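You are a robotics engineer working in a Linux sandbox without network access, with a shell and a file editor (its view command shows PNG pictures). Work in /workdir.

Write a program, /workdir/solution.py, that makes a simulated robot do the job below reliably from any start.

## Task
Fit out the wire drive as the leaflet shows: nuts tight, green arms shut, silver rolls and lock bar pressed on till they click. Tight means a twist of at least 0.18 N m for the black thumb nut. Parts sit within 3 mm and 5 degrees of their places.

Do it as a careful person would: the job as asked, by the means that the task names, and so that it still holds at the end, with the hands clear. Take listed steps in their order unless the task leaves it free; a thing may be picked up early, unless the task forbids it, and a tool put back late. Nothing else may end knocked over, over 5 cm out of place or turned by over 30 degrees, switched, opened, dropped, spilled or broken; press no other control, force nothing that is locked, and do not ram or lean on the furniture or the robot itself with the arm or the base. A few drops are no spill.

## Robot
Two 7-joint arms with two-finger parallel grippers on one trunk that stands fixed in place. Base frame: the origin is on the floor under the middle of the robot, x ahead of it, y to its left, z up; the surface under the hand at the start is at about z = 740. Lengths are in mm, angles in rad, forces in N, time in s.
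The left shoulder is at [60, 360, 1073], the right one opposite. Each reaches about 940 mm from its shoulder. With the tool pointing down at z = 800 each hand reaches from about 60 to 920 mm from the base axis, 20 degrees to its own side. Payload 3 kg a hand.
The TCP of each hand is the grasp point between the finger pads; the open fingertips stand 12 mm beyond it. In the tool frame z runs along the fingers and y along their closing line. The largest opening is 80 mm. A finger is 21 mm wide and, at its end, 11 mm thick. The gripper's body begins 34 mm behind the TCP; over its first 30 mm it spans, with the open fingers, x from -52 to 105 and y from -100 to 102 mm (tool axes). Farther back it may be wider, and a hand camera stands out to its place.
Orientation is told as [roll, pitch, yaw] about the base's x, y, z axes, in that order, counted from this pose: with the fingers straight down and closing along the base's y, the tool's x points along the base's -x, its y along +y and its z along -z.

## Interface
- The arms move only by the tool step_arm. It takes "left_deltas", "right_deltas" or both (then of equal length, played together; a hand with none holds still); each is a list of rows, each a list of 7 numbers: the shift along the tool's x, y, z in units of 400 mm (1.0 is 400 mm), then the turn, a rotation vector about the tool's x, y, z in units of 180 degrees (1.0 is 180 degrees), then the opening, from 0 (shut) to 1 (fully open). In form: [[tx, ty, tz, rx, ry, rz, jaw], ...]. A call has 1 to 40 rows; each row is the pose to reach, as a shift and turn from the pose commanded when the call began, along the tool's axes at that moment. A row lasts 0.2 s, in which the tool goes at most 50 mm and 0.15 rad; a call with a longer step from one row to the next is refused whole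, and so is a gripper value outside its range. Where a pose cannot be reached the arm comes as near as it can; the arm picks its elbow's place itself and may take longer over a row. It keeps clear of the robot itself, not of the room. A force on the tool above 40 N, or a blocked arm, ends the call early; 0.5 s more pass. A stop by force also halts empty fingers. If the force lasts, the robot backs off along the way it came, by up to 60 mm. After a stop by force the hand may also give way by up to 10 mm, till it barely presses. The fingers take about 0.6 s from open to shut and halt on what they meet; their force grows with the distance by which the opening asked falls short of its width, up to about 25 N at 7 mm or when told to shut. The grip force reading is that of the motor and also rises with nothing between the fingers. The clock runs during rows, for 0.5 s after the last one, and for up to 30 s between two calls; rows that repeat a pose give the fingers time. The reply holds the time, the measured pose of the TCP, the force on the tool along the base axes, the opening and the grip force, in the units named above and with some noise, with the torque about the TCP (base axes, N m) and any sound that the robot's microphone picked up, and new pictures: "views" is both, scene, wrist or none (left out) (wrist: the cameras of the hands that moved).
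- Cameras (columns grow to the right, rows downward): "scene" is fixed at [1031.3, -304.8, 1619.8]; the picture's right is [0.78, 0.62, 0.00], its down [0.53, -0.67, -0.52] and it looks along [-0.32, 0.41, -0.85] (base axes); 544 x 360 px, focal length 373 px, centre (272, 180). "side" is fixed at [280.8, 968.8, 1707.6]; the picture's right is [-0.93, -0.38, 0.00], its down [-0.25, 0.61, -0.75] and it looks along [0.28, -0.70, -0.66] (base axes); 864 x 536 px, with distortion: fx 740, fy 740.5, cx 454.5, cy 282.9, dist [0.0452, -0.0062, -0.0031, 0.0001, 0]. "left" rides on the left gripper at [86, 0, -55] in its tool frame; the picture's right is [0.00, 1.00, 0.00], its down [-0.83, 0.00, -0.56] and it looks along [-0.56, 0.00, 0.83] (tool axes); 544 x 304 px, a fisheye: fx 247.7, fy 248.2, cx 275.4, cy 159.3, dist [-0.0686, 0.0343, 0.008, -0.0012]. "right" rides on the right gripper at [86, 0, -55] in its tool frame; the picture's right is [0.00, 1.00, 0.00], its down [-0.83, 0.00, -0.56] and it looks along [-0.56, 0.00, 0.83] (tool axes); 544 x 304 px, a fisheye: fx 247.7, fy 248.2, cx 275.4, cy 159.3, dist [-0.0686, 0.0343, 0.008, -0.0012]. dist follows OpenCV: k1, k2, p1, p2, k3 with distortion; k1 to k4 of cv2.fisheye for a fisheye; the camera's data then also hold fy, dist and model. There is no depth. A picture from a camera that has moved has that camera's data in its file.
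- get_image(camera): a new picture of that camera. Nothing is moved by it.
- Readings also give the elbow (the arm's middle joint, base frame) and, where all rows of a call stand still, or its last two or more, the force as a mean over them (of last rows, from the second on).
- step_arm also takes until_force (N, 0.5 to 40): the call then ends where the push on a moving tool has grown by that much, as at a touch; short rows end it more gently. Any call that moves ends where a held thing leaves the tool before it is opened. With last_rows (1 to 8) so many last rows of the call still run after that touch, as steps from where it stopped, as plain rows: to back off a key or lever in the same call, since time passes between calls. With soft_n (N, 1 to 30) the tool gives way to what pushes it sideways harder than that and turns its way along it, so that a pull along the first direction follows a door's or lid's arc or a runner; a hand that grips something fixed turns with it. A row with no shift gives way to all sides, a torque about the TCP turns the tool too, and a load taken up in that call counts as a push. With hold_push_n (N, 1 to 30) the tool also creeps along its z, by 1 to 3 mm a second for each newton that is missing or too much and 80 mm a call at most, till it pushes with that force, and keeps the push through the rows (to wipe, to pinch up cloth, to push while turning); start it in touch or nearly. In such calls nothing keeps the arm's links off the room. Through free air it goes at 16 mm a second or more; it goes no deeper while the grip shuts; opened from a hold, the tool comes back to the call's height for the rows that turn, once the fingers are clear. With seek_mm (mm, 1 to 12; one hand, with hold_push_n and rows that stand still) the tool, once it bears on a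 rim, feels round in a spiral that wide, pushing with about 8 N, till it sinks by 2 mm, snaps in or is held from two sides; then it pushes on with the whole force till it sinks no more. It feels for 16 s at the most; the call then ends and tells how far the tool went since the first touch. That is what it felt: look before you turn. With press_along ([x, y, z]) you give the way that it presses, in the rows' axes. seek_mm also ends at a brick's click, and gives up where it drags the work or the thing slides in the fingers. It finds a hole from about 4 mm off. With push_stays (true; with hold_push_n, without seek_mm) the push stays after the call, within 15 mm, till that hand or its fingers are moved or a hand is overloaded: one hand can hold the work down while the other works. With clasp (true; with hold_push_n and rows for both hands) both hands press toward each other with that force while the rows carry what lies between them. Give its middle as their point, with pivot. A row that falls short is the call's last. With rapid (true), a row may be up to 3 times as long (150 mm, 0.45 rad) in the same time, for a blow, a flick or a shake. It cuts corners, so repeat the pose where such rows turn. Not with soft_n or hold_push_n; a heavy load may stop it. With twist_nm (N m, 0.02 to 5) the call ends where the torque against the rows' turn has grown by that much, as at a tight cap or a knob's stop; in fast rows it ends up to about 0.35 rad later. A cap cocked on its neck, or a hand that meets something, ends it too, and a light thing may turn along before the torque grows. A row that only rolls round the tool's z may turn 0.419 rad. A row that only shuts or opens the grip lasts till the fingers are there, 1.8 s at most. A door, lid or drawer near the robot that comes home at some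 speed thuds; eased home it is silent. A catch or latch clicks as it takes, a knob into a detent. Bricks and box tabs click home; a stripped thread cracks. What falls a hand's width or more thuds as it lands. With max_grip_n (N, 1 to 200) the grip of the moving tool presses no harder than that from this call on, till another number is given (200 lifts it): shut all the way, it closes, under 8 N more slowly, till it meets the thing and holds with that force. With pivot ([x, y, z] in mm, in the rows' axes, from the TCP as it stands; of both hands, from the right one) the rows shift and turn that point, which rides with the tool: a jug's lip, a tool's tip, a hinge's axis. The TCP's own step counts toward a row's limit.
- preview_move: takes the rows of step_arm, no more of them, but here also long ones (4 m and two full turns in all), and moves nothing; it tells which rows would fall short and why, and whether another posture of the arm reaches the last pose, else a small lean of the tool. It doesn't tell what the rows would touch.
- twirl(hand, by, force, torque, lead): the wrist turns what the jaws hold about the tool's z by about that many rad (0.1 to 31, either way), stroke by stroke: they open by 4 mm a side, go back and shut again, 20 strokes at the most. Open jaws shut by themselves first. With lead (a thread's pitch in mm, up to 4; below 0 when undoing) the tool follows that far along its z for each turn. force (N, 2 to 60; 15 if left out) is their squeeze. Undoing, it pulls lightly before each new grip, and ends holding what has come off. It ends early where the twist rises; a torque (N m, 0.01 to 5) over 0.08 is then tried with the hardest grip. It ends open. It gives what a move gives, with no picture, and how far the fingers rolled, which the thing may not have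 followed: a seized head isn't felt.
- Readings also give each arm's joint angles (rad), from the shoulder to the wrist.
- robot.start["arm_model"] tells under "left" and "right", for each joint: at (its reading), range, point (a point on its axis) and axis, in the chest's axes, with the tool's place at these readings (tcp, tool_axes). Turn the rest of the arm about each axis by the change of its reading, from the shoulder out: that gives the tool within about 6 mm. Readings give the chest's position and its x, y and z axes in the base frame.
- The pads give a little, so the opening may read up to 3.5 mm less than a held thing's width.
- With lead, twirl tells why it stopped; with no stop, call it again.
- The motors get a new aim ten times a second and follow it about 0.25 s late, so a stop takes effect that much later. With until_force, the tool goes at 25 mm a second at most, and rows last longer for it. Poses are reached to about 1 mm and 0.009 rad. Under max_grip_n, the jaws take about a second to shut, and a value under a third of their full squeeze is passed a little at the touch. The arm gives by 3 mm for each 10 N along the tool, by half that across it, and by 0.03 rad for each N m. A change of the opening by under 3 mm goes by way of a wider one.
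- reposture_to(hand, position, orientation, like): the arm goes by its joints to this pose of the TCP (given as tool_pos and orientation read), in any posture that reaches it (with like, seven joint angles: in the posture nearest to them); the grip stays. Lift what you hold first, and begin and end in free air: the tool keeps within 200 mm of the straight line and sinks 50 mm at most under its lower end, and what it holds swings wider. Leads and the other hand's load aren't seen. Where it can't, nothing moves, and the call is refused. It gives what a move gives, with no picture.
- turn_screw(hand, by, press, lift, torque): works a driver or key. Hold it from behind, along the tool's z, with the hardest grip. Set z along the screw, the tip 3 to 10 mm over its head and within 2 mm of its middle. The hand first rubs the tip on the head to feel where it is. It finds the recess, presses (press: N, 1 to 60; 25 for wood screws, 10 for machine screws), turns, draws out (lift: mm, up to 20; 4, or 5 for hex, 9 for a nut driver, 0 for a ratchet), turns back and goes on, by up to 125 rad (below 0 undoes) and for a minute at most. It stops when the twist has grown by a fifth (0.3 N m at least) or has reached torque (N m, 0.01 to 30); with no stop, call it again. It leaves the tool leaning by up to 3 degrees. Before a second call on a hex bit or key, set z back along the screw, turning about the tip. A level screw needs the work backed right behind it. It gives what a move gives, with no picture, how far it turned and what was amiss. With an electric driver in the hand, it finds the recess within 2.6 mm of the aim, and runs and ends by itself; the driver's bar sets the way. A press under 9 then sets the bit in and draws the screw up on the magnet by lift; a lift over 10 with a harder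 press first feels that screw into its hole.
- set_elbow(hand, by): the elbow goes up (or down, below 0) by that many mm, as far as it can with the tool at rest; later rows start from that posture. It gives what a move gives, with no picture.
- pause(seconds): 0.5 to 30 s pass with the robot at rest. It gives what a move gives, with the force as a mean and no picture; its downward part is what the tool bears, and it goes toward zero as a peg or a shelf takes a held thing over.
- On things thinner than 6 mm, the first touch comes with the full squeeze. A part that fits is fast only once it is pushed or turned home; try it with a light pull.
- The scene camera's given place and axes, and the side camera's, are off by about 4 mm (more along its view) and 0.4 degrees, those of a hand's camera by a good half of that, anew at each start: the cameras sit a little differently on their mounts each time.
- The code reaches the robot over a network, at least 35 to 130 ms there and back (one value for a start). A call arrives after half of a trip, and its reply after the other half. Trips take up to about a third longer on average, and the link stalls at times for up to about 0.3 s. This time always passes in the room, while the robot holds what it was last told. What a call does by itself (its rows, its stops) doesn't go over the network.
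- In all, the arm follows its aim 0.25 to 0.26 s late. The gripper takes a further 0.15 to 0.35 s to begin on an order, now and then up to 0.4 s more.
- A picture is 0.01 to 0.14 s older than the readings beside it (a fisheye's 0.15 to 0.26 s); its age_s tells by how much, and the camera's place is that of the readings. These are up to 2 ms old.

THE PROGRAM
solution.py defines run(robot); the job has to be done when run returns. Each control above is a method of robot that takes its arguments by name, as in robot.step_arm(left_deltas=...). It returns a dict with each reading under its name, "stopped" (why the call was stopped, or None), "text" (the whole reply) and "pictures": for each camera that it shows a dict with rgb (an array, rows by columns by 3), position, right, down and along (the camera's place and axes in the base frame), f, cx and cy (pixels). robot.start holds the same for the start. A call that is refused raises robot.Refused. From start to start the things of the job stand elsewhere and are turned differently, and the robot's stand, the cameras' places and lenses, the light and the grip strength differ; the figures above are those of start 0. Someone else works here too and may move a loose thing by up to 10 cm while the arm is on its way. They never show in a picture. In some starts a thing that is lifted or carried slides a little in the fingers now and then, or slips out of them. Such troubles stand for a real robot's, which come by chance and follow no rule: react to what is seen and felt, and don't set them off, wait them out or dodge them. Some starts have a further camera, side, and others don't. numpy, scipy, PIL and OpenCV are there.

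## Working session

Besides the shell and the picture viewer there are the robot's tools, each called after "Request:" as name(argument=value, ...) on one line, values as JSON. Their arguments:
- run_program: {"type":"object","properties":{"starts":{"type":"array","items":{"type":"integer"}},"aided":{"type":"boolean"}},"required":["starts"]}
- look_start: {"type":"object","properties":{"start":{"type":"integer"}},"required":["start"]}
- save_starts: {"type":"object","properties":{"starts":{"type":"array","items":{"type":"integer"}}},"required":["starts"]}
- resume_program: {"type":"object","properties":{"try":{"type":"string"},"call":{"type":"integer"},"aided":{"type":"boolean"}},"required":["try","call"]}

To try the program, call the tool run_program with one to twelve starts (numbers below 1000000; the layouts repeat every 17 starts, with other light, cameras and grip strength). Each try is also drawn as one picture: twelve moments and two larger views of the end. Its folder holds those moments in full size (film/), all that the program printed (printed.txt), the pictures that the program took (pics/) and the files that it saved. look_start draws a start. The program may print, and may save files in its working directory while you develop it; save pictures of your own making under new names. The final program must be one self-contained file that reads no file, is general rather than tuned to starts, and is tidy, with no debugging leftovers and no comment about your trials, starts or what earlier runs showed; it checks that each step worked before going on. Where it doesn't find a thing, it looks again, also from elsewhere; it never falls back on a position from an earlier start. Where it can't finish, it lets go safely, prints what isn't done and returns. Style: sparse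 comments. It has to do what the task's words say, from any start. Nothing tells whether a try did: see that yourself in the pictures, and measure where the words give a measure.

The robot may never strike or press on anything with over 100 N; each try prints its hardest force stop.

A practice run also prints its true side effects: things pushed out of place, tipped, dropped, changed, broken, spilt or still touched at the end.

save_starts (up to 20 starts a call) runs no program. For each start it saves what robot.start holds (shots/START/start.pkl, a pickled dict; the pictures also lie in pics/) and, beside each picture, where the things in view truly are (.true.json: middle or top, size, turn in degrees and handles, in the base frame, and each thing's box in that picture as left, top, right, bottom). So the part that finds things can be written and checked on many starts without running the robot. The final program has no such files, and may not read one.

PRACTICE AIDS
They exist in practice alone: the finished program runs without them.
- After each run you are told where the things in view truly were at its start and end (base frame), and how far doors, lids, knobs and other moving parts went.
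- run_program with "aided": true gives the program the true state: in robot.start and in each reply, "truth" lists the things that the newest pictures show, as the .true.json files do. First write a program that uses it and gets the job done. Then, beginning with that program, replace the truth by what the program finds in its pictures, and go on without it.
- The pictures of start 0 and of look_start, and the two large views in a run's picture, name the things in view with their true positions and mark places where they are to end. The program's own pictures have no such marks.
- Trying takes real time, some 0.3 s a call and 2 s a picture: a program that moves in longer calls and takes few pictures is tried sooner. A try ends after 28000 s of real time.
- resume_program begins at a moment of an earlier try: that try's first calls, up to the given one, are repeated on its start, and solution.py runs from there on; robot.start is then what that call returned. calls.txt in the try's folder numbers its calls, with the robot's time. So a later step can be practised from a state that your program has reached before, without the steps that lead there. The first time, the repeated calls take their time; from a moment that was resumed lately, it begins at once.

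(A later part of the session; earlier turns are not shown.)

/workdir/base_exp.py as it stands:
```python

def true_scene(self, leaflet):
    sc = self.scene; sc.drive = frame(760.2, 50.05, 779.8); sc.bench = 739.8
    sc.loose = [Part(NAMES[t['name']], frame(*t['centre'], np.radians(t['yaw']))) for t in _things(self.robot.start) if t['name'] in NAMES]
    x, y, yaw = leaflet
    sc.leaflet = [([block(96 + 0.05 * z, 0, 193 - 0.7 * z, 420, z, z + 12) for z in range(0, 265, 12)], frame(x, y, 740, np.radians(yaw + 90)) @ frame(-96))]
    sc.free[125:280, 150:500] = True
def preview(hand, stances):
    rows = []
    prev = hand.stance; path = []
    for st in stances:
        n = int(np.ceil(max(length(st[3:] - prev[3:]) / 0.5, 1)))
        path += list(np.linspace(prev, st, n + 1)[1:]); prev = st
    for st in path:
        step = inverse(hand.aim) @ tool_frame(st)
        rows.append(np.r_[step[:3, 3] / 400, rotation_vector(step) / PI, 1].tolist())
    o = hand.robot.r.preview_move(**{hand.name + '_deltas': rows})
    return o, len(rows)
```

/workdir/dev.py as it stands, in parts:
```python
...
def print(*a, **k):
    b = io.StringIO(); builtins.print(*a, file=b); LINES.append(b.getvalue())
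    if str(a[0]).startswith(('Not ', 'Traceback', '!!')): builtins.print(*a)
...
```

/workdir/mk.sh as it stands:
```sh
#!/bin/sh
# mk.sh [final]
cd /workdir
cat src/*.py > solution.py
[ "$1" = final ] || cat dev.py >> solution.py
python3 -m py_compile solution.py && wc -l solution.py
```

```bash
cd /workdir && cat src/a_shapes.py
```

```text
"""Fits out the wire drive: gold rolls, thumb nuts, guides, arms, silver rolls, lock bar.

Lengths are in mm and angles in rad. Poses are 4x4 matrices in the base frame; a tool
pose is also written as a stance, (x, y, z, yaw, pitch, roll).
"""
import itertools
from contextlib import suppress
from dataclasses import dataclass
from functools import cache, cached_property

import cv2
import numpy as np
from scipy import ndimage
from scipy.optimize import least_squares
from scipy.spatial.transform import Rotation

PI = np.pi
TIGHT = 0.18
TOOL_DOWN = np.diag([-1.0, 1.0, -1.0, 1.0])


class GiveUp(Exception):
    pass


class Dropped(Exception):
    def __init__(self, kind, start, end):
        super().__init__(kind.name)
        self.kind, self.way = kind, np.linspace(start, end, 1 + int(length(end - start) / 70))


# ---------------------------------------------------------------- geometry

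def frame(x=0.0, y=0.0, z=0.0, yaw=0.0, pitch=0.0, roll=0.0):
    cy, sy, cp, sp = np.cos(yaw), np.sin(yaw), np.cos(pitch), np.sin(pitch)
    cr, sr = np.cos(roll), np.sin(roll)
    return np.array([[cy * cp, cy * sp * sr - sy * cr, cy * sp * cr + sy * sr, x],
                     [sy * cp, sy * sp * sr + cy * cr, sy * sp * cr - cy * sr, y],
                     [-sp, cp * sr, cp * cr, z],
                     [0, 0, 0, 1.0]])


def nudge(shift, rotation):
    pose = frame(*shift)
    pose[:3, :3] = Rotation.from_rotvec(rotation).as_matrix()
    return pose


def turned(pose, shift, rotation=(0, 0, 0)):
    """The pose shifted, and turned about its own origin, along the outer axes."""
    result = nudge((0, 0, 0), rotation) @ pose
    result[:3, 3] = pose[:3, 3] + shift
    return result


def turn_between(start, end):
    return Rotation.align_vectors([end], [start])[0].as_rotvec()


def stance_at(x, y, z, yaw=0.0, pitch=0.0, roll=0.0):
    return np.array([x, y, z, yaw, pitch, roll], float)


def raised(stance, height):
    return stance + stance_at(0, 0, height)


def tool_frame(stance):
    return frame(*stance) @ TOOL_DOWN


def inverse(pose):
    return np.linalg.inv(pose)


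def apply(pose, points):
    return np.asarray(points, float) @ pose[:3, :3].T + pose[:3, 3]


def rotation_vector(pose):
    return Rotation.from_matrix(pose[:3, :3]).as_rotvec()


def heading(vector):
    return np.arctan2(vector[1], vector[0])


def wrap(angle, period=2 * PI):
    return (angle + period / 2) % period - period / 2


def length(vectors):
    return np.linalg.norm(vectors, axis=-1)


def lattice(*axes):
    return np.array(list(itertools.product(*axes)), float)


class Prism:
    """An upright convex solid; edges names those that show: top, bottom, sides."""

    def __init__(self, outline, low, high, edges, solid):
        self.outline, self.low, self.high = outline, low, high
        self.edges, self.solid = edges, solid
        count = len(outline)
        self.corners = np.c_[np.tile(outline, (2, 1)), np.repeat([low, high], count)]
        self.sides = np.roll(outline, -1, 0) - outline
        walls = np.c_[self.sides[:, 1], -self.sides[:, 0], np.zeros(count)]
        walls /= length(walls)[:, None]
        self.normals = np.vstack([walls, [0, 0, 1], [0, 0, -1]])
        self.offsets = np.r_[(walls[:, :2] * outline).sum(1), high, -low]

    def depths(self, points):
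        return (self.offsets - points @ self.normals.T).min(1)

    def hides(self, points, eye):
        outside = points @ self.normals.T - self.offsets + 0.25
        rate = (eye - points) @ self.normals.T
        crossing = -outside / np.where(rate == 0, 1e-9, rate)
        return np.where(rate < 0, crossing, 0).max(1) < np.where(rate >= 0, crossing, 1).min(1)

    def edge_points(self, eye, spacing):
        """Rows of (point, direction) along the edges that can be seen from the eye."""
        facing = self.normals @ eye > self.offsets
        walls, lines = facing[:-2], []
        for i, (corner, side) in enumerate(zip(self.outline, self.sides)):
            if 't' in self.edges and (walls[i] or facing[-2]):
                lines.append((*corner, self.high, *side, 0))
            if 'b' in self.edges and (walls[i] or facing[-1]):
                lines.append((*corner, self.low, *side, 0))
            if 's' in self.edges and walls[i] != walls[i - 1]:
                lines.append((*corner, self.low, 0, 0, self.high - self.low))
        rows = []
        for line in np.array(lines):
            size = length(line[3:])
            count = max(1, int(size / spacing))
            rows += [(*(line[:3] + line[3:] * (k + 0.5) / count), *line[3:] / size)
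                     for k in range(count)]
        return np.array(rows).reshape(-1, 6)


def disc(x, y, radius, low, high, edges='', solid=True):
    count = 36 if radius > 10 else 18
    angles = np.arange(count) * 2 * PI / count
    outline = np.c_[x + radius * np.cos(angles), y + radius * np.sin(angles)]
    return Prism(outline, low, high, edges, solid)


def block(x, y, long, wide, low, high, edges='', solid=True, yaw=0.0):
    corners = np.array([[1, -1, 0], [1, 1, 0], [-1, 1, 0], [-1, -1, 0]]) * [long / 2, wide / 2, 0]
    return Prism(apply(frame(x, y, 0, yaw), corners)[:, :2], low, high, edges, solid)


def link(end, wide, low, high, edges):
    return block(end[0] / 2, end[1] / 2, length(end), wide, low, high, edges, yaw=heading(end))


# ---------------------------------------------------------------- the kit

@dataclass(eq=False)
class Kind:
    name: str
    colour: str
    size: tuple
    shapes: list
    grip_height: float
    round: bool = False
    faces_alike: bool = False

    @cached_property
    def corners(self):
        return np.vstack([shape.corners for shape in self.shapes if shape.solid])

    @cached_property
    def filling(self):
        """Points all through the part."""
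        points = lattice(*(np.linspace(-size / 2, size / 2, int(size / 4) + 2) for size in self.size))
        return points[length(points[:, :2]) < self.size[0] / 2 + 1] if self.round else points

    def core(self, closing, firm):
        """Points that pads closing along this line can bear on, as seen along it."""
        if self.round and abs(closing[2]) < 0.7:
            low = self.shapes[0].low if firm else -self.size[2] / 2
            return lattice((0,), (0,), np.linspace(low, self.size[2] / 2, 9))
        return self.filling * (0.8 if self.round else 1)

    @property
    def coats(self):
        """The colour of each solid."""
        return [self.colour, 'gold', 'gold'] if self is NUT else [self.colour]

    def attitude(self, up):
        """From the upward direction in the part's axes: quarter turns short of upright, and tilt."""
        x, y, z = np.moveaxis(np.abs(up), -1, 0)
        side = np.hypot(x, y) if self.round else np.maximum(x, y)
        turns = np.where(z > side, 2 * (up[..., 2] < 0), 1 + ((y > x) & (self is BAR)))
        return turns, np.arccos(np.clip(np.maximum(z, side), 0, 1))


def roll(name, colour, bore):
    shapes = [disc(0, 0, 19.7, -6, 6, 'tb'), disc(0, 0, bore, 5.9, 6, 't', solid=False)]
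    return Kind(name, colour, (40, 40, 12), shapes, 8.5, round=True, faces_alike=True)


def guide(colour, shade):
    return Kind(colour + ' guide', shade, (24, 12, 34), [block(0, 0, 24, 12, -17, 17, 'tbs')], 12)


GOLD = roll('gold roll', 'gold', 8.8)
SILVER = roll('silver roll', 'pale', 5.4)
NUT = Kind('thumb nut', 'dark', (28, 28, 24),
           [disc(0, 0, 13.8, -1.3, 12, 'tbs'), disc(0, 0, 11.3, -12, -9.5, 'b'),
            disc(0, 0, 8, -9.5, -1.3)], 8.5, round=True)
GUIDES = BLUE, YELLOW, WHITE = guide('blue', 'blue'), guide('yellow', 'yellow'), guide('white', 'pale')
BAR = Kind('lock bar', 'red', (78, 22, 16), [block(0, 0, 78, 22, -8, 8, 'tbs')], 7, faces_alike=True)
KINDS = (GOLD, NUT, BLUE, YELLOW, WHITE, SILVER, BAR)

# The drive's frame lies on top of its plate, midway between the arms' pivots; x points
# from the gears to the handles and y to the side marked IN.
PLATE_HEIGHT = 40
PIVOT_Y = 92
ARM_OPEN = PI / 4
ROLL_PIN = np.array([-24.6, -55.9])
HANDLE = np.array([18.6, -67.8])


def drive_shapes():
    shapes = [block(-12.9, 0, 184.2, 228.8, -10, 0, 't'),
              block(-12.9, 0, 170, 215, -PLATE_HEIGHT, -10),
              block(-32, 0, 82, 280, -PLATE_HEIGHT, -35),
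              disc(18.8, 0, 7.9, 0, 23.9, 'tsb'), disc(18.8, 0, 4.2, 23.9, 37.5, 'ts')]
    for y in (-88.3, 88.3):
        shapes.append(block(-95, y, 12.5, 34.5, 0, 0.1, 't', solid=False))
    for y in (-36, 36):
        shapes += [disc(-65.5, y, 19.6, 0, 6.3, 't'), disc(-65.5, y, 7.6, 6.3, 17.8, 'tsb'),
                   disc(-65.5, y, 2.9, 17.8, 32, 'ts')]
    for y in (-78, 0, 78):
        shapes += [block(-45.1, y, 18.7, 30.7, 0, 9.2, 't'),
                   block(-45.1, y, 14, 25.9, 9.1, 9.2, 't', solid=False)]
    return shapes


def arm_shapes(side):
    pin, handle = ROLL_PIN * [1, side], HANDLE * [1, side]
    return [disc(0, 0, 12, 0, 5.9, 't'), disc(*pin, 15, 0, 5.9, 't'),
            link(pin, 16, 0, 5.9, 't'), link(handle, 13.8, 0, 5.9, 't'),
            disc(*handle, 7.8, 0, 23.6, 'ts'), disc(*handle, 4.3, 23.6, 35.6, 'ts'),
            disc(*pin, 3.9, 5.9, 19, 'ts'), disc(0, 0, 6, 5.9, 10)]


def arm_frame(side, angle):
    return frame(0, side * PIVOT_Y, 0, side * angle)


DRIVE = drive_shapes()
ARMS = {1: arm_shapes(1), -1: arm_shapes(-1)}


@dataclass(eq=False)
class Seat:
    label: str
    kind: Kind
    place: tuple
    lead_in: float
    push: float
    clicks: bool = False
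    hand_yaw: float = -PI / 2


# In the leaflet's order; lead_in is the height above its place at which a part meets it.
GOLD_SEATS = [Seat('left gold roll', GOLD, (-65.5, 36, 12.2), 26, 6),
              Seat('right gold roll', GOLD, (-65.5, -36, 12.2), 26, 6)]
NUT_SEATS = [Seat('left thumb nut', NUT, (-65.5, 36, 30.2), 14, 4),
             Seat('right thumb nut', NUT, (-65.5, -36, 30.2), 14, 4)]
GUIDE_SEATS = [Seat('blue guide', BLUE, (-45.1, 78, 17), 9.2, 6),
               Seat('white guide', WHITE, (-45.1, -78, 17), 9.2, 6),
               Seat('yellow guide', YELLOW, (-45.1, 0, 17), 9.2, 6)]
SILVER_SEATS = [Seat('left silver roll', SILVER, (-24.6, 36.1, 12), 13, 12, True, 0),
                Seat('right silver roll', SILVER, (-24.6, -36.1, 12), 13, 12, True, 0)]
BAR_SEAT = Seat('lock bar', BAR, (18.7, 0, 32), 13.5, 12, clicks=True)
SEATS = GOLD_SEATS + NUT_SEATS + GUIDE_SEATS + SILVER_SEATS + [BAR_SEAT]


@dataclass(eq=False)
class Part:
    kind: Kind
    pose: np.ndarray
    score: float = 1.0
    tumbled: bool = False

    @property
    def upright(self):
        turns, tilt = self.kind.attitude(self.pose[2, :3])
        return turns == 0 and tilt < 0.06

    @property
    def centre(self):
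        return self.pose[:3, 3]

    @property
    def body(self):
        return self.kind.shapes, self.pose

    def orient_like(self, pose):
        """Of the poses that look the same, takes the one nearest to this."""
        rolls = (0, PI) if self.kind.faces_alike else (0,)
        self.pose = max((self.pose @ frame(yaw=yaw, roll=roll) for yaw in (0, PI) for roll in rolls),
                        key=lambda own: (own * pose)[:3, :3].sum(0) @ (1, 0, 3))

    def overlaps(self, other):
        own, theirs = apply(self.pose, self.kind.filling), apply(other.pose, other.kind.corners)
        level = (own[:, 2] > theirs[:, 2].min() + 3) & (own[:, 2] < theirs[:, 2].max() - 3)
        return (length(own[level, :2] - other.centre[:2]) < 0.4 * other.kind.size[1]).any()
```

```bash
cd /workdir && cat src/c_scene.py; ls runs | tail -5; cat rp.py; cat lg.sh
```

```text
# ---------------------------------------------------------------- the bench and what is on it

CELL = 2.5
MAP_ORIGIN = np.array([250.0, -750.0])
MAP_SHAPE = (400, 640)
MAP_POINTS = np.indices(MAP_SHAPE).transpose(1, 2, 0) * CELL + MAP_ORIGIN


def map_level(z):
    return np.dstack([MAP_POINTS, np.full(MAP_SHAPE, float(z))])


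def map_value(grid, points):
    cells = np.round((points[..., :2] - MAP_ORIGIN) / CELL).astype(int)
    return grid[np.clip(cells[..., 0], 0, MAP_SHAPE[0] - 1), np.clip(cells[..., 1], 0, MAP_SHAPE[1] - 1)]


def draw_outline(grid, points, origin, value=1, cell=CELL):
    cells = np.round((points[:, 1::-1] - origin[::-1]) / cell * 16).astype(np.int32)
    cv2.fillConvexPoly(grid, cv2.convexHull(cells), float(value), shift=4)


def resting_poses(kind):
    """The ways in which a part can lie, each with its lowest point at z = 0."""
    yaws = [0.0] if kind.round else np.arange(0, PI, PI / 12)
    return [frame(0, 0, kind.size[2] / 2, yaw) for yaw in yaws]


def match_outline(view, votes, known, kind, rests, pixels):
    """Slides a part, as seen from straight above, over a blob; returns the best match.

    Walls take on the bench's colour, so the top face counts most.
    """
    top = apply(rests[0], kind.corners)[:, 2].max()
    spots = view.on_level(pixels, top)[:, :2]
    middle = spots.mean(0)
    slant = (view.eye[:2] - middle) / (view.eye[2] - top)
    half = int(max(kind.size) * 0.55 + max(kind.size) * min(length(slant), 2.5) + 8)
    low, high = spots.min(0) - half, spots.max(0) + half + 1
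    points = np.dstack(np.meshgrid(*map(np.arange, low, high), top, indexing='ij'))
    votes, known = view.sample(votes * known, points), view.sample(known.astype(np.float32), points)
    best = Part(kind, rests[0], 0)
    for rest in rests:
        corners = apply(rest, kind.corners)
        depth = top - corners[:, 2:]
        flat = corners[:, :2] + (view.eye[:2] - middle - corners[:, :2]) * depth / (view.eye[2] - top + depth)
        face, whole = np.zeros((2, 2 * half + 1, 2 * half + 1), np.uint8)
        draw_outline(face, flat[depth[:, 0] < 5], np.full(2, -half), cell=1)
        draw_outline(whole, flat, np.full(2, -half), cell=1)
        inside, ring = face + 0.15 * (whole - face), grow(whole, 4) - grow(whole, 1)
        hits, seen, spill, seen_ring = (
            cv2.matchTemplate(image, np.float32(stencil / stencil.sum()), cv2.TM_CCORR)
            for stencil in (inside, ring) for image in (votes, known))
        score = hits / np.maximum(seen, 0.5) - 1.5 * spill / (seen_ring + 0.1) - 0.2 * (1 - seen)
        cell = np.unravel_index(score.argmax(), score.shape)
        if score[cell] > best.score:
            best = Part(kind, frame(*(low + half + cell)) @ rest, float(score[cell]))
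    return best


def refine_on_bench(view, part, others):
    pose, share = align_part([view], part.kind, part.pose, (3, 3, 0, 0, 0, 0.3), others, (4, 2.5, 2))
    return Part(part.kind, pose, (part.score + share) / 2)


def best_apart(parts):
    """Of parts that claim the same place, keeps the best match."""
    kept = []
    for part in sorted(parts, key=lambda part: -part.score - part.tumbled):
        if not any(part.overlaps(other) for other in kept):
            kept.append(part)
    return kept


class Scene:
    def __init__(self, bench):
        self.bench = bench
        self.drive = None
        self.arm_angles = {1: ARM_OPEN, -1: ARM_OPEN}
        self.leaflet = []
        self.loose = []
        self.fitted = {}
        self.free = np.zeros(MAP_SHAPE, bool)
        self.paper_edge = np.zeros((0, 2))

    def seat_pose(self, seat):
        return self.drive @ frame(*seat.place, PI / 2)

    def drive_bodies(self, drive=None, angles=None):
        drive = self.drive if drive is None else drive
        angles = angles or self.arm_angles
        return [(DRIVE, drive)] + [(ARMS[side], drive @ arm_frame(side, angles[side])) for side in ARMS]

    def parts(self):
        return self.loose + list(self.fitted.values())

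    def bodies(self, without=None):
        return self.drive_bodies() + self.leaflet + [part.body for part in self.parts() if part is not without]

    def intrusion(self, points):
        """How deep each point lies in the bench or anything known."""
        depths = [shape.depths(apply(inverse(pose), points))
                  for shapes, pose in self.bodies() for shape in shapes if shape.solid]
        return np.max([self.bench - points[:, 2], *depths], 0)

    def extent(self):
        """A map of the bench's whole top."""
        labels, _ = ndimage.label(ndimage.binary_opening(self.free, iterations=2))
        sizes = np.bincount(labels.ravel())
        grid = np.zeros(MAP_SHAPE, np.uint8)
        draw_outline(grid, MAP_POINTS[self.free & (labels > 0) & (sizes[labels] > 0.2 * sizes[1:].max())], MAP_ORIGIN)
        return grid > 0

    def open_arms(self):
        return [side for side, angle in self.arm_angles.items() if abs(angle) > 0.025]

    def missing(self, kind):
        return (sum(seat.kind is kind and seat not in self.fitted for seat in SEATS)
                - sum(part.kind is kind for part in self.loose))

    def heights(self, without=None):
        """Height maps with the obstacles widened by 2.5, 5 and 10 mm."""
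        grid = np.full(MAP_SHAPE, self.bench, np.float32)
        solids = [apply(pose, shape.corners) for shapes, pose in self.bodies(without) for shape in shapes]
        for corners in sorted(solids, key=lambda corners: corners[:, 2].max()):
            draw_outline(grid, corners, MAP_ORIGIN, corners[:, 2].max())
        return [grow(grid, cells) for cells in (1, 2, 4)]

    def spot_drive(self, view):
        """Finds the two open green arms in a view from above."""
        z = self.bench + PLATE_HEIGHT
        green = view.sample(view.colours()['green'], map_level(z + 5)).astype(np.float32)
        best = 0.5
        for yaw in np.arange(-PI, PI, PI / 45):
            stencil = np.zeros((101, 101), np.float32)
            for shapes, pose in self.drive_bodies(frame(yaw=yaw))[1:]:
                for shape in shapes:
                    draw_outline(stencil, apply(pose, shape.corners), np.full(2, -50 * CELL), 1)
            _, score, _, (col, row) = cv2.minMaxLoc(
                cv2.matchTemplate(green + np.float32(0.01), stencil, cv2.TM_CCORR_NORMED))
            if score > best:
                best, self.drive = score, frame(*MAP_POINTS[row + 50, col + 50], z, yaw)
        return self.drive is not None

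    def fit_drive(self, views, reaches, place=False, mount=False):
        """Fits the arms' angles and, if asked, the drive's place and the camera's mount."""
        camera = views[0].camera
        drive, angles, old_mount = self.drive, self.arm_angles, camera.mount
        slack = np.r_[0.2, 0.2, np.array([20, 20, 10, 0.1])[:4 * place],
                      np.array([3, 3, 3, 0.006, 0.006, 0.006])[:6 * mount]]

        def model(x):
            self.arm_angles = {1: angles[1] + x[0], -1: angles[-1] + x[1]}
            if place:
                self.drive = drive @ frame(*x[2:6])
                self.bench = self.drive[2, 3] - PLATE_HEIGHT
            if mount:
                camera.mount = old_mount @ nudge(x[-6:-3], x[-3:])
            return self.drive_bodies()

        return align(views, model, slack, reaches, [part.body for part in self.fitted.values()])[1]

    def measure_arms(self, view):
        green = view.colours()['green']
        spine = np.vstack([np.linspace((0, 0), end, 12) for end in (ROLL_PIN, HANDLE)])

        def cover(side, angle):
            points = np.c_[spine * [1, side], np.full(len(spine), 5.9)]
            return view.sample(green, apply(self.drive @ arm_frame(side, angle), points)).sum()

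        angles = np.arange(-0.1, 1.1, 0.02)
        for side in ARMS:
            counts = np.array([cover(side, angle) for angle in angles])
            self.arm_angles[side] = np.median(angles[counts >= counts.max() - 2])
        self.fit_drive([view], (8, 5, 3, 2))

    def note_leaflet(self, view, masks, off_drive):
        """Fits the leaflet's foot to the line along which paper meets the bench."""
        labels, count = ndimage.label(masks['pale'] & off_drive)
        depth = np.maximum(-(view.camera.rays @ view.pose[2, :3]), 0.2)
        areas = ndimage.sum(((view.eye[2] - self.bench) / view.camera.focal[0]) ** 2 / depth ** 3,
                            labels, np.arange(count + 1))
        paper = (areas > 6000)[labels] & (labels > 0)
        rows, cols = np.nonzero(paper & (grow(masks['bench'], 1) > 0))
        points = view.on_level(np.c_[cols, rows], self.bench)[:, :2]
        near = length(points - self.drive[:2, 3]) < 500
        self.paper_edge = np.unique(np.vstack([self.paper_edge, np.round(points[near] / 3) * 3]), axis=0)
        best, foot = 25, None
        for yaw in np.arange(-0.8, 0.8, 0.01):
            back = self.paper_edge @ [np.cos(yaw), np.sin(yaw)]
            counts = np.convolve(np.bincount(np.clip(back / 2, 0, None).astype(int), minlength=3), [1, 1, 1], 'same')
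            if counts.max() > best:
                best, foot = counts.max(), frame(yaw=yaw) @ frame(2 * counts.argmax() + 1, 0, self.bench)
        if foot is None:
            return
        local = apply(inverse(foot), np.c_[self.paper_edge, np.full(len(self.paper_edge), self.bench)])
        middle = np.median(local[np.abs(local[:, 0]) < 4, 1])
        spans = np.arange(0, 420, CELL)
        ends = []
        for side in (-1, 1):
            probe = apply(foot, np.c_[spans * 0 + 14, middle + side * spans, spans * 0])
            bare = np.r_[map_value(self.free, probe), True].argmax()
            ends.append(middle + side * bare * CELL)
        if ends[1] - ends[0] < 100:
            return
        steps = [block(96 + 0.05 * z, np.mean(ends), 193 - 0.7 * z, ends[1] - ends[0], z, z + 12)
                 for z in range(0, 265, 12)]
        self.leaflet = [(steps, foot)]

    def note_free(self, view, bench):
        plain = cv2.erode(np.uint8(bench), np.ones((3, 3)))
        in_range = length(map_level(self.bench) - view.eye) < 3 * (view.eye[2] - self.bench)
        self.free |= (view.sample(plain, map_level(self.bench)) > 0) & in_range

    def note(self, view):
        """Updates the free bench, the leaflet and the loose parts from one view."""
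        masks = view.colours()
        drive = self.drive_bodies() + [part.body for part in self.fitted.values()]
        off_drive = grow(view.cover(drive), 3) == 0
        self.note_free(view, masks['bench'] & off_drive)
        if view.eye[2] > self.bench + 180:
            self.note_leaflet(view, masks, off_drive)
        known = view.clear & off_drive & (grow(view.cover(self.leaflet), 2) == 0)
        found = self.find_parts(view, masks, known)
        kept = []
        for old in self.loose:
            top = apply(old.pose, old.kind.filling)
            top = top[top[:, 2] > top[:, 2].max() - 1]
            if not (self.shows(view, old, known) and view.sample(masks['bench'], top).mean() > 0.6):
                kept.append(old)
        self.loose = best_apart(found + kept)
        return found

    def in_range(self, view, point, stretch=1.0):
        return length(point - view.eye) < stretch * min(430, 2.2 * (view.eye[2] - self.bench))

    def find_parts(self, view, masks, known):
        matches = []
        for kind in KINDS:
            mask = cv2.morphologyEx(np.uint8(masks[kind.colour] & known), cv2.MORPH_OPEN, np.ones((3, 3)))
            votes = ndimage.binary_fill_holes(mask)
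            labels, count = ndimage.label(votes)
            for blob in (labels == k + 1 for k in range(count)):
                matches += self.match_blob(view, np.float32(votes), known, kind, blob, masks['bench'])
        refined = [refine_on_bench(view, part, self.drive_bodies()) for part in matches
                   if not any(other.score > part.score + 0.1 and other.overlaps(part) for other in matches)]
        return [part for part in best_apart(refined) if part.score > 0.68 and self.shows(view, part, known)]

    def match_blob(self, view, votes, known, kind, blob, bench):
        """Matches for a blob of one colour, which may be made of up to three parts."""
        for _ in range(3):
            pixels = np.argwhere(blob)[:, ::-1]
            if len(pixels) < 25:
                return
            spot = view.on_level(pixels.mean(0), self.bench)
            area = len(pixels) * (length(spot - view.eye) / view.camera.focal[0]) ** 2
            if not (0.3 * kind.size[0] * kind.size[1] < area < 5000 and self.in_range(view, spot, 1.15)
                    and bench[(grow(blob, 4) > 0) & ~blob].mean() > 0.2):
                return
            rests = [frame(z=self.bench) @ rest for rest in resting_poses(kind)]
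            part = match_outline(view, votes, known, kind, rests, pixels)
            if part.score < 0.55:
                return
            yield part
            blob = blob & (grow(view.cover([part.body]), 2) == 0)

    def shows(self, view, part, known):
        """Whether enough of the part is in the picture to tell what and where it is."""
        points = apply(part.pose, part.kind.corners * 1.15)
        return (view.sample(view.camera.in_lens, points).all() and self.in_range(view, part.centre)
                and view.sample(known, apply(part.pose, part.kind.filling)).mean() > 0.85)
032_start216
033_start217
033_start218
033_start221
033_start228
import sys,pickle,json,glob,time
exec(''.join(open(f).read() for f in sorted(glob.glob('/workdir/src/*.py'))))
np.set_printoptions(precision=2,suppress=True,linewidth=200)
NAMES={'gold drive roll':GOLD,'black thumb nut':NUT,'blue wire guide':BLUE,'yellow wire guide':YELLOW,'white wire guide':WHITE,'silver pressure roll':SILVER,'red lock bar':BAR}
KN={k.name:k for k in KINDS}
SEATN={s.label:s for s in GOLD_SEATS+NUT_SEATS+GUIDE_SEATS+SILVER_SEATS+[BAR_SEAT]}
def rundir(r): return r if isinstance(r,str) and '/' in r else glob.glob(f'/workdir/runs/{r}')[0] if isinstance(r,str) else glob.glob(f'/workdir/runs/*_start{r}')[-1]
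def rundirs(*p): return sorted(d for q in p for d in glob.glob(f'/workdir/runs/{q}_*') if glob.glob(d+'/log*.pkl'))
def load_log(d):
    L=[e for f in sorted(glob.glob(d+'/log*.pkl')) for e in pickle.load(open(f,'rb'))]
    for e in L:
        if e['pic']['rgb'].ndim<3: e['pic']['rgb']=cv2.imdecode(e['pic']['rgb'],1)
    return L
class Run:
    def __init__(s,r):
        s.dir=rundir(r);s.log=load_log(s.dir);s.by={e['n']:e for e in s.log};s.cam={}
        for e in s.log:
            if e['hand'] not in s.cam: s.cam[e['hand']]=Camera(e['pic'],e['tool'])
            if e['tint'] is not None: s.cam[e['hand']].bench_tint=e['tint']
            s.cam[e['hand']].mount=e['mount']
    def view(s,n):
        e=s.by[n];return View(s.cam[e['hand']],e['pic']['rgb'],e['tool'],e['opening'])
    def scene(s,n):
        e=s.by[n];sc=Scene(740);sc.drive=s.log[-1]['drive'];sc.bench=sc.drive[2,3]-40;sc.arm_angles=dict(e['arms'])
        for l in [l for l in e['fitted'] if l in SEATN]: sc.fitted[SEATN[l]]=Part(SEATN[l].kind,sc.seat_pose(SEATN[l]))
        return sc
def masks_img(view):
    m=view.colours();im=np.zeros(view.image.shape,np.uint8)
    for k,c in dict(bench=(90,130,170),red=(255,0,0),blue=(0,0,255),green=(0,200,0),dark=(110,40,110),pale=(255,255,255),gold=(255,160,0),yellow=(255,255,0)).items(): im[m[k]]=c
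    return im
def overlay(view,bodies,z=3,gamma=.75,others=()):
    im=cv2.resize((255*(view.image/255)**gamma).astype(np.uint8),None,fx=z,fy=z,interpolation=cv2.INTER_CUBIC)
    for shapes,pose in bodies:
        for sh in shapes:
            if not sh.edges: continue
            P=apply(pose,sh.edge_points(apply(inverse(pose),view.eye),1.5)[:,:3])
            if not len(P): continue
            for u in (view.project(P[~hidden(P,view.eye,list(bodies)+list(others))])+.5)*z-.5: cv2.circle(im,tuple(int(a*16) for a in u),10,(255,0,255),-1,cv2.LINE_AA,4)
    return im
def crop(im,uv,h,z=1):
    u,v=(np.array(uv)*z).astype(int);h=h*z;im=cv2.copyMakeBorder(im,2*h,2*h,2*h,2*h,0);u=np.clip(u,-h,im.shape[1]-3*h);v=np.clip(v,-h,im.shape[0]-3*h)
    return im[v+h:v+3*h,u+h:u+3*h].copy()
def label(im,t): cv2.putText(im,str(t),(2,13),0,.45,(0,255,0),1);return im
def sheet(ims,cols,name='a'):
    ims=list(ims);ims+=[ims[0]*0]*(-len(ims)%cols)
    cv2.imwrite(f'/workdir/v/{name}.png',np.ascontiguousarray(np.vstack([np.hstack(ims[i:i+cols]) for i in range(0,len(ims),cols)])[...,::-1]))
class FakeRobot:
    def __init__(s,start=0): s.start=pickle.load(open(f'/workdir/shots/{start}/start.pkl','rb'))
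def truth_parts(R):
    T={}
    for e in R.log:
        for t in e['truth']:
            if t['name'] in NAMES: T[tuple(np.round(t['centre']))]=t
    return [Part(NAMES[t['name']],frame(*t['centre'],np.radians(t['yaw']))) for t in T.values()]
def job_from(R,upto=14):
    job=Job(FakeRobot());sc=job.scene=R.scene(R.log[0]['n']);fp=sc.find_parts;sc.find_parts=lambda *a:[]
    for e in R.log:
        if e['n']<upto: sc.note(R.view(e['n']))
    sc.find_parts=fp;sc.loose=truth_parts(R);return job
def map_img(job,part=None,stances=(),z=3):
    sc=job.scene;h=sc.heights()[0]-sc.bench
    im=cv2.applyColorMap(np.clip(h*2.5,0,255).astype(np.uint8),cv2.COLORMAP_VIRIDIS)[...,::-1].copy();im[sc.free&(h<1)]=(90,90,120)
    im=cv2.resize(im,None,fx=z,fy=z,interpolation=0)
    for st,op in stances:
        for P,c in ((finger_points(op),(255,0,0)),(BODY_POINTS,(255,255,255))):
            for q in ((apply(tool_frame(st),P)[:,:2]-MAP_ORIGIN)/CELL+.5)*z: cv2.circle(im,(int(q[1]),int(q[0])),1,c,-1)
    return im[110*z:340*z,170*z:500*z][::-1,::-1].copy()
def drop_cases(*runs):
    out=[]
    for d in rundirs(*runs):
        R=Run(d);by={}
        for e in R.log:
            if e['ctx'].startswith('drop'): by.setdefault(e['ctx'],[]).append(e)
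        for ctx,es in by.items():
            w=ctx.split();k=KN[' '.join(w[1:3])];c=np.array(w[3:],float)
            T=[t for e in es for t in e['truth'] if NAMES.get(t['name']) is k and length(c-t['centre'])<3]
            if T: out.append((R,k,c,T[0],[e['n'] for e in es]))
    return out
def zoom(v,c,h=34,z=3,im=None):
    im=(255*(v.image/255)**.75).astype(np.uint8) if im is None else im
    return cv2.resize(crop(im,v.project(c),h),None,fx=z,fy=z,interpolation=cv2.INTER_CUBIC)
#!/bin/sh
# lg.sh rundir from to
sed -n "/^#$2 /,/^#$3 /p" runs/$1/log.txt | sed -e 's/fit>fit>//' -e "s/; the commanded.*\['/ ['/" -e "s/; the comm[a-z ]*//" -e 's/stopped in row \([0-9]*\) (left hand):/@\1/' -e 's/the force on the tool changed by as much as was asked/touch/' -e 's/>travel>move//' -e "s/'//g" | cut -c1-${4:-200}
```

```bash
cd /workdir && ls runs/033_start217; grep -n -i "leant\|blocked" runs/0*/log.txt runs/0*/calls.txt runs/0*/printed.txt 2>/dev/null | cut -c1-420 | head -30
```

```text
calls.txt
film
film.png
log.txt
log0.pkl
log1.pkl
pics
printed.txt
solution.py
runs/020_start33/log.txt:141:#101 589 l fit>fit>fetch>pick>move {'until_force': 6} p[944.8, 284.9, 767.6] o[0.154, 0.948, -2.581] j42.2 F[-2.1, 1.0, -2.2]  ['the left forearm leant on something, up to 6 N']
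runs/027_start203/log.txt:171:#116 665 l fit>fit>fetch>pick>move {'until_force': 6} p[946.1, 285.6, 769.3] o[0.15, 0.951, -2.599] j42.0 F[0.2, 0.6, -0.1]  ['the left forearm leant on something, up to 6 N']
runs/027_start203/log.txt:172:#117 666 l fit>fit>fetch>pick>set_jaw>stay {'views': 'wrist'} p[946.5, 286.4, 769.2] o[0.148, 0.946, -2.601] j23.4 F[0.0, 0.8, 2.9]  ['the left forearm leant on something, up to 7 N']
runs/033_start217/log.txt:419:#315 1461 l fit>fit>fetch>set_down>set_down>go>travel>move  p[655.8, 327.8, 826.8] o[0.014, 1.152, -0.92] j21.5 F[0.4, -0.4, -0.3] stopped in row 20 (left hand): the arm was blocked (forearm on something outside); the commanded pose is now t ['the left forearm leant on something, up to 42 N', 'hardest press of base, trunk or arm so far: 42 N']
runs/033_start217/log.txt:420:!! EVENT 315 t>fetch>set_down>set_down>go>travel>move [656. 328. 827.] stopped in row 20 (left hand): the arm was blocked (forearm on somethi [('red lock bar', [650.0, 335.0, 796.0], -42.0, 89)]
runs/033_start217/log.txt:421:#316 1463 l fit>fit>fetch>set_down>set_down>move {'until_force': 3} p[658.3, 326.8, 825.7] o[0.04, 1.149, -0.895] j21.5 F[0.3, -0.1, -0.2] stopped in row 6 (left hand): the arm was blocked (forearm on something outside); the commanded pose is now th ['the left forearm leant on something, up to 48 N', 'hardest press of base, trunk or arm so far: 47 N']
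runs/033_start217/log.txt:422:!! EVENT 316 fit>fit>fetch>set_down>set_down>move [658. 327. 826.] stopped in row 6 (left hand): the arm was blocked (forearm on somethin [('red lock bar', [654.0, 334.0, 795.0], -20.0, 89)]
runs/033_start217/log.txt:423:#317 1465 l fit>fit>fetch>set_down>set_down>release>set_jaw>stay  p[658.1, 327.0, 825.2] o[0.04, 1.145, -0.897] j31.6 F[-0.4, 0.7, -0.2]  ['the left forearm leant on something, up to 8 N', 'hardest press of base, trunk or arm so far: 47 N']
runs/033_start217/log.txt:424:#318 1467 l fit>fit>fetch>set_down>set_down>release>rise>move {'views': 'wrist'} p[656.9, 328.0, 864.6] o[0.04, 1.147, -0.898] j31.6 F[-0.7, 0.6, 0.2]  ['the left forearm leant on something, up to 6 N', 'hardest press of base, trunk or arm so far: 47 N']
runs/033_start217/log.txt:490:#370 1733 l fit>fit>fetch>set_down>set_down>go>travel>move  p[685.0, 330.2, 825.0] o[0.009, 1.171, -1.157] j21.5 F[-0.4, 0.2, -0.3]  ['the left forearm leant on something, up to 13 N', 'hardest press of base, trunk or arm so far: 47 N']
runs/033_start217/log.txt:491:#371 1735 l fit>fit>fetch>set_down>set_down>move {'until_force': 3} p[686.1, 330.1, 823.7] o[0.024, 1.166, -1.143] j21.5 F[-0.2, 0.6, 0.5] stopped in row 5 (left hand): the arm was blocked (forearm on something outside); the commanded pose is now th ['the left forearm leant on something, up to 47 N', 'hardest press of base, trunk or arm so far: 47 N']
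runs/033_start217/log.txt:492:!! EVENT 371 fit>fit>fetch>set_down>set_down>move [686. 330. 824.] stopped in row 5 (left hand): the arm was blocked (forearm on somethin [('red lock bar', [683.0, 339.0, 794.0], 15.0, 90)]
runs/033_start217/log.txt:493:#372 1737 l fit>fit>fetch>set_down>set_down>release>set_jaw>stay  p[686.4, 330.0, 823.9] o[0.026, 1.166, -1.142] j31.7 F[-0.1, 0.2, 0.4]  ['the left forearm leant on something, up to 36 N', 'hardest press of base, trunk or arm so far: 47 N']
runs/033_start217/log.txt:494:#373 1739 l fit>fit>fetch>set_down>set_down>release>rise>move {'views': 'wrist'} p[687.3, 329.5, 862.1] o[0.024, 1.166, -1.143] j31.7 F[0.2, 0.4, 0.4]  ['the left forearm leant on something, up to 25 N', 'hardest press of base, trunk or arm so far: 47 N']
runs/033_start217/printed.txt:17:!! EVENT 315 t>fetch>set_down>set_down>go>travel>move [656. 328. 827.] stopped in row 20 (left hand): the arm was blocked (forearm on somethi [('red lock bar', [650.0, 335.0, 796.0], -42.0, 89)]
runs/033_start217/printed.txt:18:!! EVENT 316 fit>fit>fetch>set_down>set_down>move [658. 327. 826.] stopped in row 6 (left hand): the arm was blocked (forearm on somethin [('red lock bar', [654.0, 334.0, 795.0], -20.0, 89)]
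runs/033_start217/printed.txt:28:!! EVENT 371 fit>fit>fetch>set_down>set_down>move [686. 330. 824.] stopped in row 5 (left hand): the arm was blocked (forearm on somethin [('red lock bar', [683.0, 339.0, 794.0], 15.0, 90)]
```

```bash
cd /workdir && python3 -c "
import pickle,numpy as np
s=pickle.load(open('shots/0/start.pkl','rb'))
print(s.keys())
m=s['arm_model']['left']
for k,v in m.items(): print(k,v)
print(s['left_joint angles'],s['left_elbow'],s['left_tool_pos'])
"; head -c 1500 runs/033_start217/calls.txt
```

```text
dict_keys(['stopped', 'text', 'time_s', 'left_tool_pos', 'left_orientation', 'left_wrist_force', 'left_ft_torque', 'left_opening', 'left_gripper_force', 'left_joint angles', 'left_elbow', 'right_tool_pos', 'right_orientation', 'right_wrist_force', 'right_ft_torque', 'right_opening', 'right_gripper_force', 'right_joint angles', 'right_elbow', 'chest position', 'chest axes', 'pictures', 'arm_model'])
at [0.05445, -0.25482, 0.08203, 2.2993, 0.02339, 1.09642, 0.12322]
range [[-2.86234, 2.86234], [-1.72788, 1.72788], [-2.86234, 2.86234], [0.10472, 3.03687], [-2.86234, 2.86234], [-0.57596, 3.12414], [-3.64774, 2.07694]]
point [[60.0, 360.0, 0.0], [60.0, 360.0, 0.0], [-19.5, 364.3, 305.8], [59.6, 353.3, 326.5], [435.7, 304.7, 224.5], [435.7, 304.7, 224.5], [523.1, 293.9, 117.5]]
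axis [[0.0, 0.0, -1.0], [0.0545, 0.9985, 0.0], [0.2517, -0.0137, -0.9677], [0.1335, 0.9908, 0.0207], [-0.8828, 0.1094, 0.4568], [0.123, 0.9924, -0.0001], [-0.0001, 0.0001, 1.0]]
slides [False, False, False, False, False, False, False]
tcp [523.1, 293.9, 17.5]
tool_axes [[-1.0, 0.0, -0.0001], [0.0, 1.0, -0.0001], [0.0001, -0.0001, -1.0]]
[0.054, -0.255, 0.082, 2.299, 0.023, 1.096, 0.124] [59.5, 354.1, 1397.1] [523.1, 293.9, 1090.5]
1 3.2 s step_arm
2 5.9 s step_arm
3 13.2 s step_arm
4 16.7 s step_arm
5 19.1 s step_arm
6 23.2 s step_arm
7 26.5 s step_arm
8 52.0 s step_arm
9 53.0 s step_arm
10 56.7 s step_arm
11 61.2 s step_arm
12 65.5 s step_arm
13 69.0 s step_arm
14 73.2 s step_arm
15 77.6 s step_arm
16 81.1 s step_arm
17 83.8 s step_arm
18 85.5 s step_arm
19 87.3 s step_arm
20 90.8 s step_arm
21 95.9 s step_arm
22 97.4 s step_arm
23 98.2 s step_arm
24 99.8 s step_arm
25 102.7 s step_arm
26 105.7 s step_arm
27 107.7 s step_arm
28 109.4 s step_arm
29 111.0 s step_arm
30 113.2 s step_arm
31 113.4 s get_image
32 115.4 s step_arm
33 116.2 s step_arm
34 119.2 s step_arm
35 121.4 s step_arm
36 124.3 s step_arm
37 127.1 s step_arm
38 130.0 s step_arm
39 135.5 s step_arm
40 139.1 s step_arm
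41 151.2 s step_arm
42 154.1 s step_arm
43 157.1 s step_arm
44 160.0 s step_arm
45 165.5 s step_arm
46 169.2 s step_arm
47 183.4 s step_arm
48 185.2 s step_arm
49 186.8 s step_arm
50 188.3 s step_arm
51 192.2 s step_arm
52 197.0 s step_arm
53 198.4 s step_arm
54 199.2 s step_arm
55 200.7 s step_arm
56 203.5 s step_arm
57 206.5 s step_arm
58 209.5 s step_arm
59 211.3 s step_arm
60 212.9 s step_arm
61 216.4 s step_arm
62 219.8 s step_arm
63 222.1 s step_arm
64 222.9 s step_arm
65 226.8 s step_arm
66 227.6 s step_arm
67 229.0 s step_arm
68 229.9 s step_arm
69 292.7 s twirl
70 293.5 s step_arm
71 355.2 s twirl
72 356.1 s step_arm
73 390.4 s twirl
74 394.1 s step_arm
75 394.2 s get_image
76 395.8 s step_arm
77 397.1 s step_arm
78
```

```bash
cd /workdir && cat > solution.py <<'E'
def run(robot):
    s = robot.start
    print({k: v for k, v in s.items() if k.startswith('left')})
    for cam in ('scene', 'side'):
        try: robot.get_image(camera=cam)
        except robot.Refused as e: print(e)
E
```

```text
(no output)
```

Request:
resume_program(try="033_start217", call=316, aided=true)

```text
start 217: the program ran to its end; ended at 1030 s after 2 calls; force stops 1, the hardest at 40 N; side effects: none; picture: runs/034_start217/film.png
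truly, at the start (base frame, mm): gold drive roll middle [634.0, 219.0, 746.0], turned -76.0 degrees; gold drive roll middle [583.0, 350.0, 746.0], turned -95.0 degrees; blue wire guide middle [775.0, 308.0, 757.0], turned -124.0 degrees; yellow wire guide middle [939.0, 241.0, 757.0], turned -98.0 degrees; white wire guide middle [806.0, 202.0, 757.0], turned -76.0 degrees; black thumb nut middle [753.0, 255.0, 752.0], turned -75.0 degrees; silver pressure roll middle [639.0, -141.0, 746.0], turned -104.0 degrees; black thumb nut middle [812.0, 377.0, 752.0], turned -80.0 degrees; silver pressure roll middle [601.0, -245.0, 746.0], turned -115.0 degrees; red lock bar middle [782.0, -169.0, 748.0], turned -123.0 degrees; right pressure arm middle [789.0, -12.0, 787.0], turned to 45.0 degrees (shut 0.0, open 45.0)
truly, at the end (base frame, mm): gold drive roll middle [694.0, 86.0, 792.0], turned -115.0 degrees; gold drive roll middle [581.0, 347.0, 746.0], turned -94.0 degrees; blue wire guide middle [775.0, 308.0, 757.0], turned -124.0 degrees; yellow wire guide middle [939.0, 241.0, 757.0], turned -98.0 degrees; white wire guide middle [806.0, 202.0, 757.0], turned -76.0 degrees; black thumb nut middle [753.0, 255.0, 752.0], turned -75.0 degrees; silver pressure roll middle [639.0, -141.0, 746.0], turned -104.0 degrees; black thumb nut middle [812.0, 377.0, 752.0], turned -80.0 degrees; silver pressure roll middle [592.0, -182.0, 746.0], turned -115.0 degrees; red lock bar middle [639.0, -134.0, 760.0], turned -122.0 degrees
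truly, parts that move: right pressure arm turns from 0 (shut) to 45 (open) degrees: 45 at the start, 45 to 45 on the way, 45 at the end; left pressure arm turns from 0 (shut) to 45 (open) degrees: 45 at the start, 45 to 45 on the way, 45 at the end
{'left_tool_pos': [-289.8, -124.6, 1164.4], 'left_orientation': [0.008, 0.002, -1.531], 'left_wrist_force': [-0.6, 0.0, 0.0], 'left_ft_torque': [0.01, 0.02, -0.03], 'left_opening': 80.2, 'left_gripper_force': 0.1, 'left_joint angles': [1.477, 0.157, 0.778, 1.681, -0.119, 1.356, 0.744], 'left_elbow': [13.5, 248.0, 1376.0], "left joints allow a turn about the tool's z of": [4.363, -1.222]}
```

```bash
cd /workdir && ./lg.sh 033_start217 308 320 220; ./lg.sh 033_start217 365 373 220; cat mke.sh; head -30 exp.py; python3 -c "
import pickle
L=pickle.load(open('runs/033_start217/log0.pkl','rb'))
print([ (t['name'],t['centre'],t.get('size'),t.get('yaw')) for t in L[0]['truth']])
"
```

```text
#308 1388 l fetch>confirm>examine>look_from>go {views: wrist} p[655.0, 316.2, 841.9] o[0.002, -0.003, 2.984] j80.1 F[-0.1, 0.0, 0.0]  
#309 1394 l fetch>confirm>examine>look_from>go  p[655.2, 315.5, 842.4] o[0.004, 0.0, -0.452] j80.1 F[-0.4, -0.2, 0.4]  
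#310 1398 l fetch>confirm>examine>look_from>go {views: wrist} p[654.7, 315.0, 841.7] o[0.0, 0.0, 1.201] j80.1 F[-0.5, 0.5, -0.1]  
!! EX 310 lock 654 316 747 t0 s0.90 e0 t0
#311 1422 l fetch>pick>go  p[636.7, 340.0, 777.4] o[-0.003, -0.401, -0.925] j35.7 F[-0.4, 1.5, 0.6]  
#312 1423 l fetch>pick>move {until_force: 6} p[637.0, 340.5, 757.4] o[-0.003, -0.401, -0.934] j35.7 F[0.0, -0.4, -0.1]  
#313 1425 l fetch>pick>set_jaw>stay {views: wrist} p[637.0, 340.5, 757.4] o[-0.003, -0.401, -0.934] j21.5 F[0.5, 0.4, 0.3]  
#314 1426 l fetch>pick>rise>move {until_force: 10} p[637.0, 340.7, 771.6] o[-0.003, -0.401, -0.934] j21.5 F[-0.3, -0.3, -0.2]  
#315 1461 l fetch>set_down>set_down>go  p[655.8, 327.8, 826.8] o[0.014, 1.152, -0.92] j21.5 F[0.4, -0.4, -0.3] @20 the arm was blocked (forearm on something outside) [the left forearm leant on something, up to 42 N, hard
!! EVENT 315 t>fetch>set_down>set_down>go [656. 328. 827.] @20 the arm was blocked (forearm on somethi [(red lock bar, [650.0, 335.0, 796.0], -42.0, 89)]
#316 1463 l fetch>set_down>set_down>move {until_force: 3} p[658.3, 326.8, 825.7] o[0.04, 1.149, -0.895] j21.5 F[0.3, -0.1, -0.2] @6 the arm was blocked (forearm on something outside) [the left forearm leant on something,
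!! EVENT 316 fetch>set_down>set_down>move [658. 327. 826.] @6 the arm was blocked (forearm on somethin [(red lock bar, [654.0, 334.0, 795.0], -20.0, 89)]
#317 1465 l fetch>set_down>set_down>release>set_jaw>stay  p[658.1, 327.0, 825.2] o[0.04, 1.145, -0.897] j31.6 F[-0.4, 0.7, -0.2]  [the left forearm leant on something, up to 8 N, hardest press of base, trunk or arm so fa
#318 1467 l fetch>set_down>set_down>release>rise>move {views: wrist} p[656.9, 328.0, 864.6] o[0.04, 1.147, -0.898] j31.6 F[-0.7, 0.6, 0.2]  [the left forearm leant on something, up to 6 N, hardest press of base, trunk or
!! SET 318 l lock 653 334 t90
#319 1475 l fetch>confirm>examine>look_from>go {views: wrist} p[654.1, 334.7, 841.4] o[0.003, 0.007, 0.0] j79.4 F[-0.3, 0.4, -0.1]  [hardest press of base, trunk or arm so far: 47 N]
#320 1478 l fetch>confirm>examine>look_from>go {views: wrist} p[653.1, 335.3, 841.3] o[-0.003, 0.005, -1.101] j79.4 F[-0.3, 0.1, -0.6]  [hardest press of base, trunk or arm so far: 47 N]
#365 1676 l fetch>confirm>examine>look_from>go {views: wrist} p[700.5, 315.8, 841.8] o[0.0, -0.001, 1.197] j79.9 F[0.0, -0.4, -0.1]  [hardest press of base, trunk or arm so far: 47 N]
!! EX 365 lock 699 315 747 t0 s0.83 e1 t180
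#366 1694 l fetch>pick>go  p[678.2, 336.4, 777.0] o[-0.002, -0.401, -0.765] j36.1 F[0.8, -0.2, -0.2]  [hardest press of base, trunk or arm so far: 47 N]
#367 1696 l fetch>pick>move {until_force: 6} p[678.4, 336.1, 757.7] o[-0.002, -0.401, -0.765] j36.1 F[0.7, 0.7, -0.1]  [hardest press of base, trunk or arm so far: 47 N]
#368 1698 l fetch>pick>set_jaw>stay {views: wrist} p[678.3, 336.0, 757.8] o[-0.002, -0.401, -0.765] j21.5 F[0.4, 0.0, -0.7]  [hardest press of base, trunk or arm so far: 47 N]
#369 1699 l fetch>pick>rise>move {until_force: 10} p[677.9, 336.3, 772.8] o[-0.002, -0.401, -0.765] j21.5 F[0.6, 0.5, -0.2]  [hardest press of base, trunk or arm so far: 47 N]
#370 1733 l fetch>set_down>set_down>go  p[685.0, 330.2, 825.0] o[0.009, 1.171, -1.157] j21.5 F[-0.4, 0.2, -0.3]  [the left forearm leant on something, up to 13 N, hardest press of base, trunk or arm so far: 47 N]
#371 1735 l fetch>set_down>set_down>move {until_force: 3} p[686.1, 330.1, 823.7] o[0.024, 1.166, -1.143] j21.5 F[-0.2, 0.6, 0.5] @5 the arm was blocked (forearm on something outside) [the left forearm leant on something,
!! EVENT 371 fetch>set_down>set_down>move [686. 330. 824.] @5 the arm was blocked (forearm on somethin [(red lock bar, [683.0, 339.0, 794.0], 15.0, 90)]
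#372 1737 l fetch>set_down>set_down>release>set_jaw>stay  p[686.4, 330.0, 823.9] o[0.026, 1.166, -1.142] j31.7 F[-0.1, 0.2, 0.4]  [the left forearm leant on something, up to 36 N, hardest press of base, trunk or arm so f
#373 1739 l fetch>set_down>set_down>release>rise>move {views: wrist} p[687.3, 329.5, 862.1] o[0.024, 1.166, -1.143] j31.7 F[0.2, 0.4, 0.4]  [the left forearm leant on something, up to 25 N, hardest press of base, trunk o
#!/bin/sh
cd /workdir; ./mk.sh; cat base_exp.py ${1:-exp.py} >> solution.py; python3 -m py_compile solution.py

def _exp(self):
    true_scene(self, (977, -23, -92)); L = self.left
    self.park(self.right)
    for g in [(0, 0, 0), (0, -.5, 0), (-1.2, -.5, .45), (-3.0, .8, 0), (2.5, 1.1, 0), (2.1, .9, -.4)]:
        base = stance_at(760, 480, 830, *g)
        r = max(r for r in range(700, 1000) if L.reaches(base + stance_at(r - 760, 0, 0), 0))
        self.go(L, base + stance_at(r - 790, 0, 0))
        for d in (-8, 0, 6, 12, 20):
            st = base + stance_at(r - 760 + d, 0, 0)
            L.move(st, step=5); e = inverse(tool_frame(st)) @ L.tool
            print('   RES', g, r, d, L.tool[:3, 3] - st[:3], round(length(rotation_vector(e)), 3), L.reply['left_joint angles'], L.reply['stopped'])
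        L.move(base + stance_at(r - 790, 0, 0))
Job.do = _exp
[('gold drive roll', [634.0, 219.0, 746.0], [40.0, 40.0, 12.0], -76.0), ('gold drive roll', [583.0, 350.0, 746.0], [40.0, 40.0, 12.0], -95.0), ('blue wire guide', [775.0, 308.0, 757.0], [24.0, 12.0, 34.0], -124.0), ('yellow wire guide', [939.0, 241.0, 757.0], [24.0, 12.0, 34.0], -98.0), ('white wire guide', [806.0, 202.0, 757.0], [24.0, 12.0, 34.0], -76.0), ('black thumb nut', [753.0, 255.0, 752.0], [28.0, 28.0, 24.0], -75.0), ('silver pressure roll', [639.0, -141.0, 746.0], [40.0, 40.0, 12.0], -104.0), ('black thumb nut', [812.0, 377.0, 752.0], [28.0, 28.0, 24.0], -80.0), ('silver pressure roll', [601.0, -245.0, 746.0], [40.0, 40.0, 12.0], -115.0), ('red lock bar', [782.0, -169.0, 748.0], [78.0, 22.0, 16.0], -123.0), ('left pressure arm', [789.0, 112.0, 787.0], None, None), ('right pressure arm', [789.0, -12.0, 787.0], None, None), ('leaflet', [977.0, -23.0, 873.0], [420.0, 193.0, 265.0], -92.0)]
```

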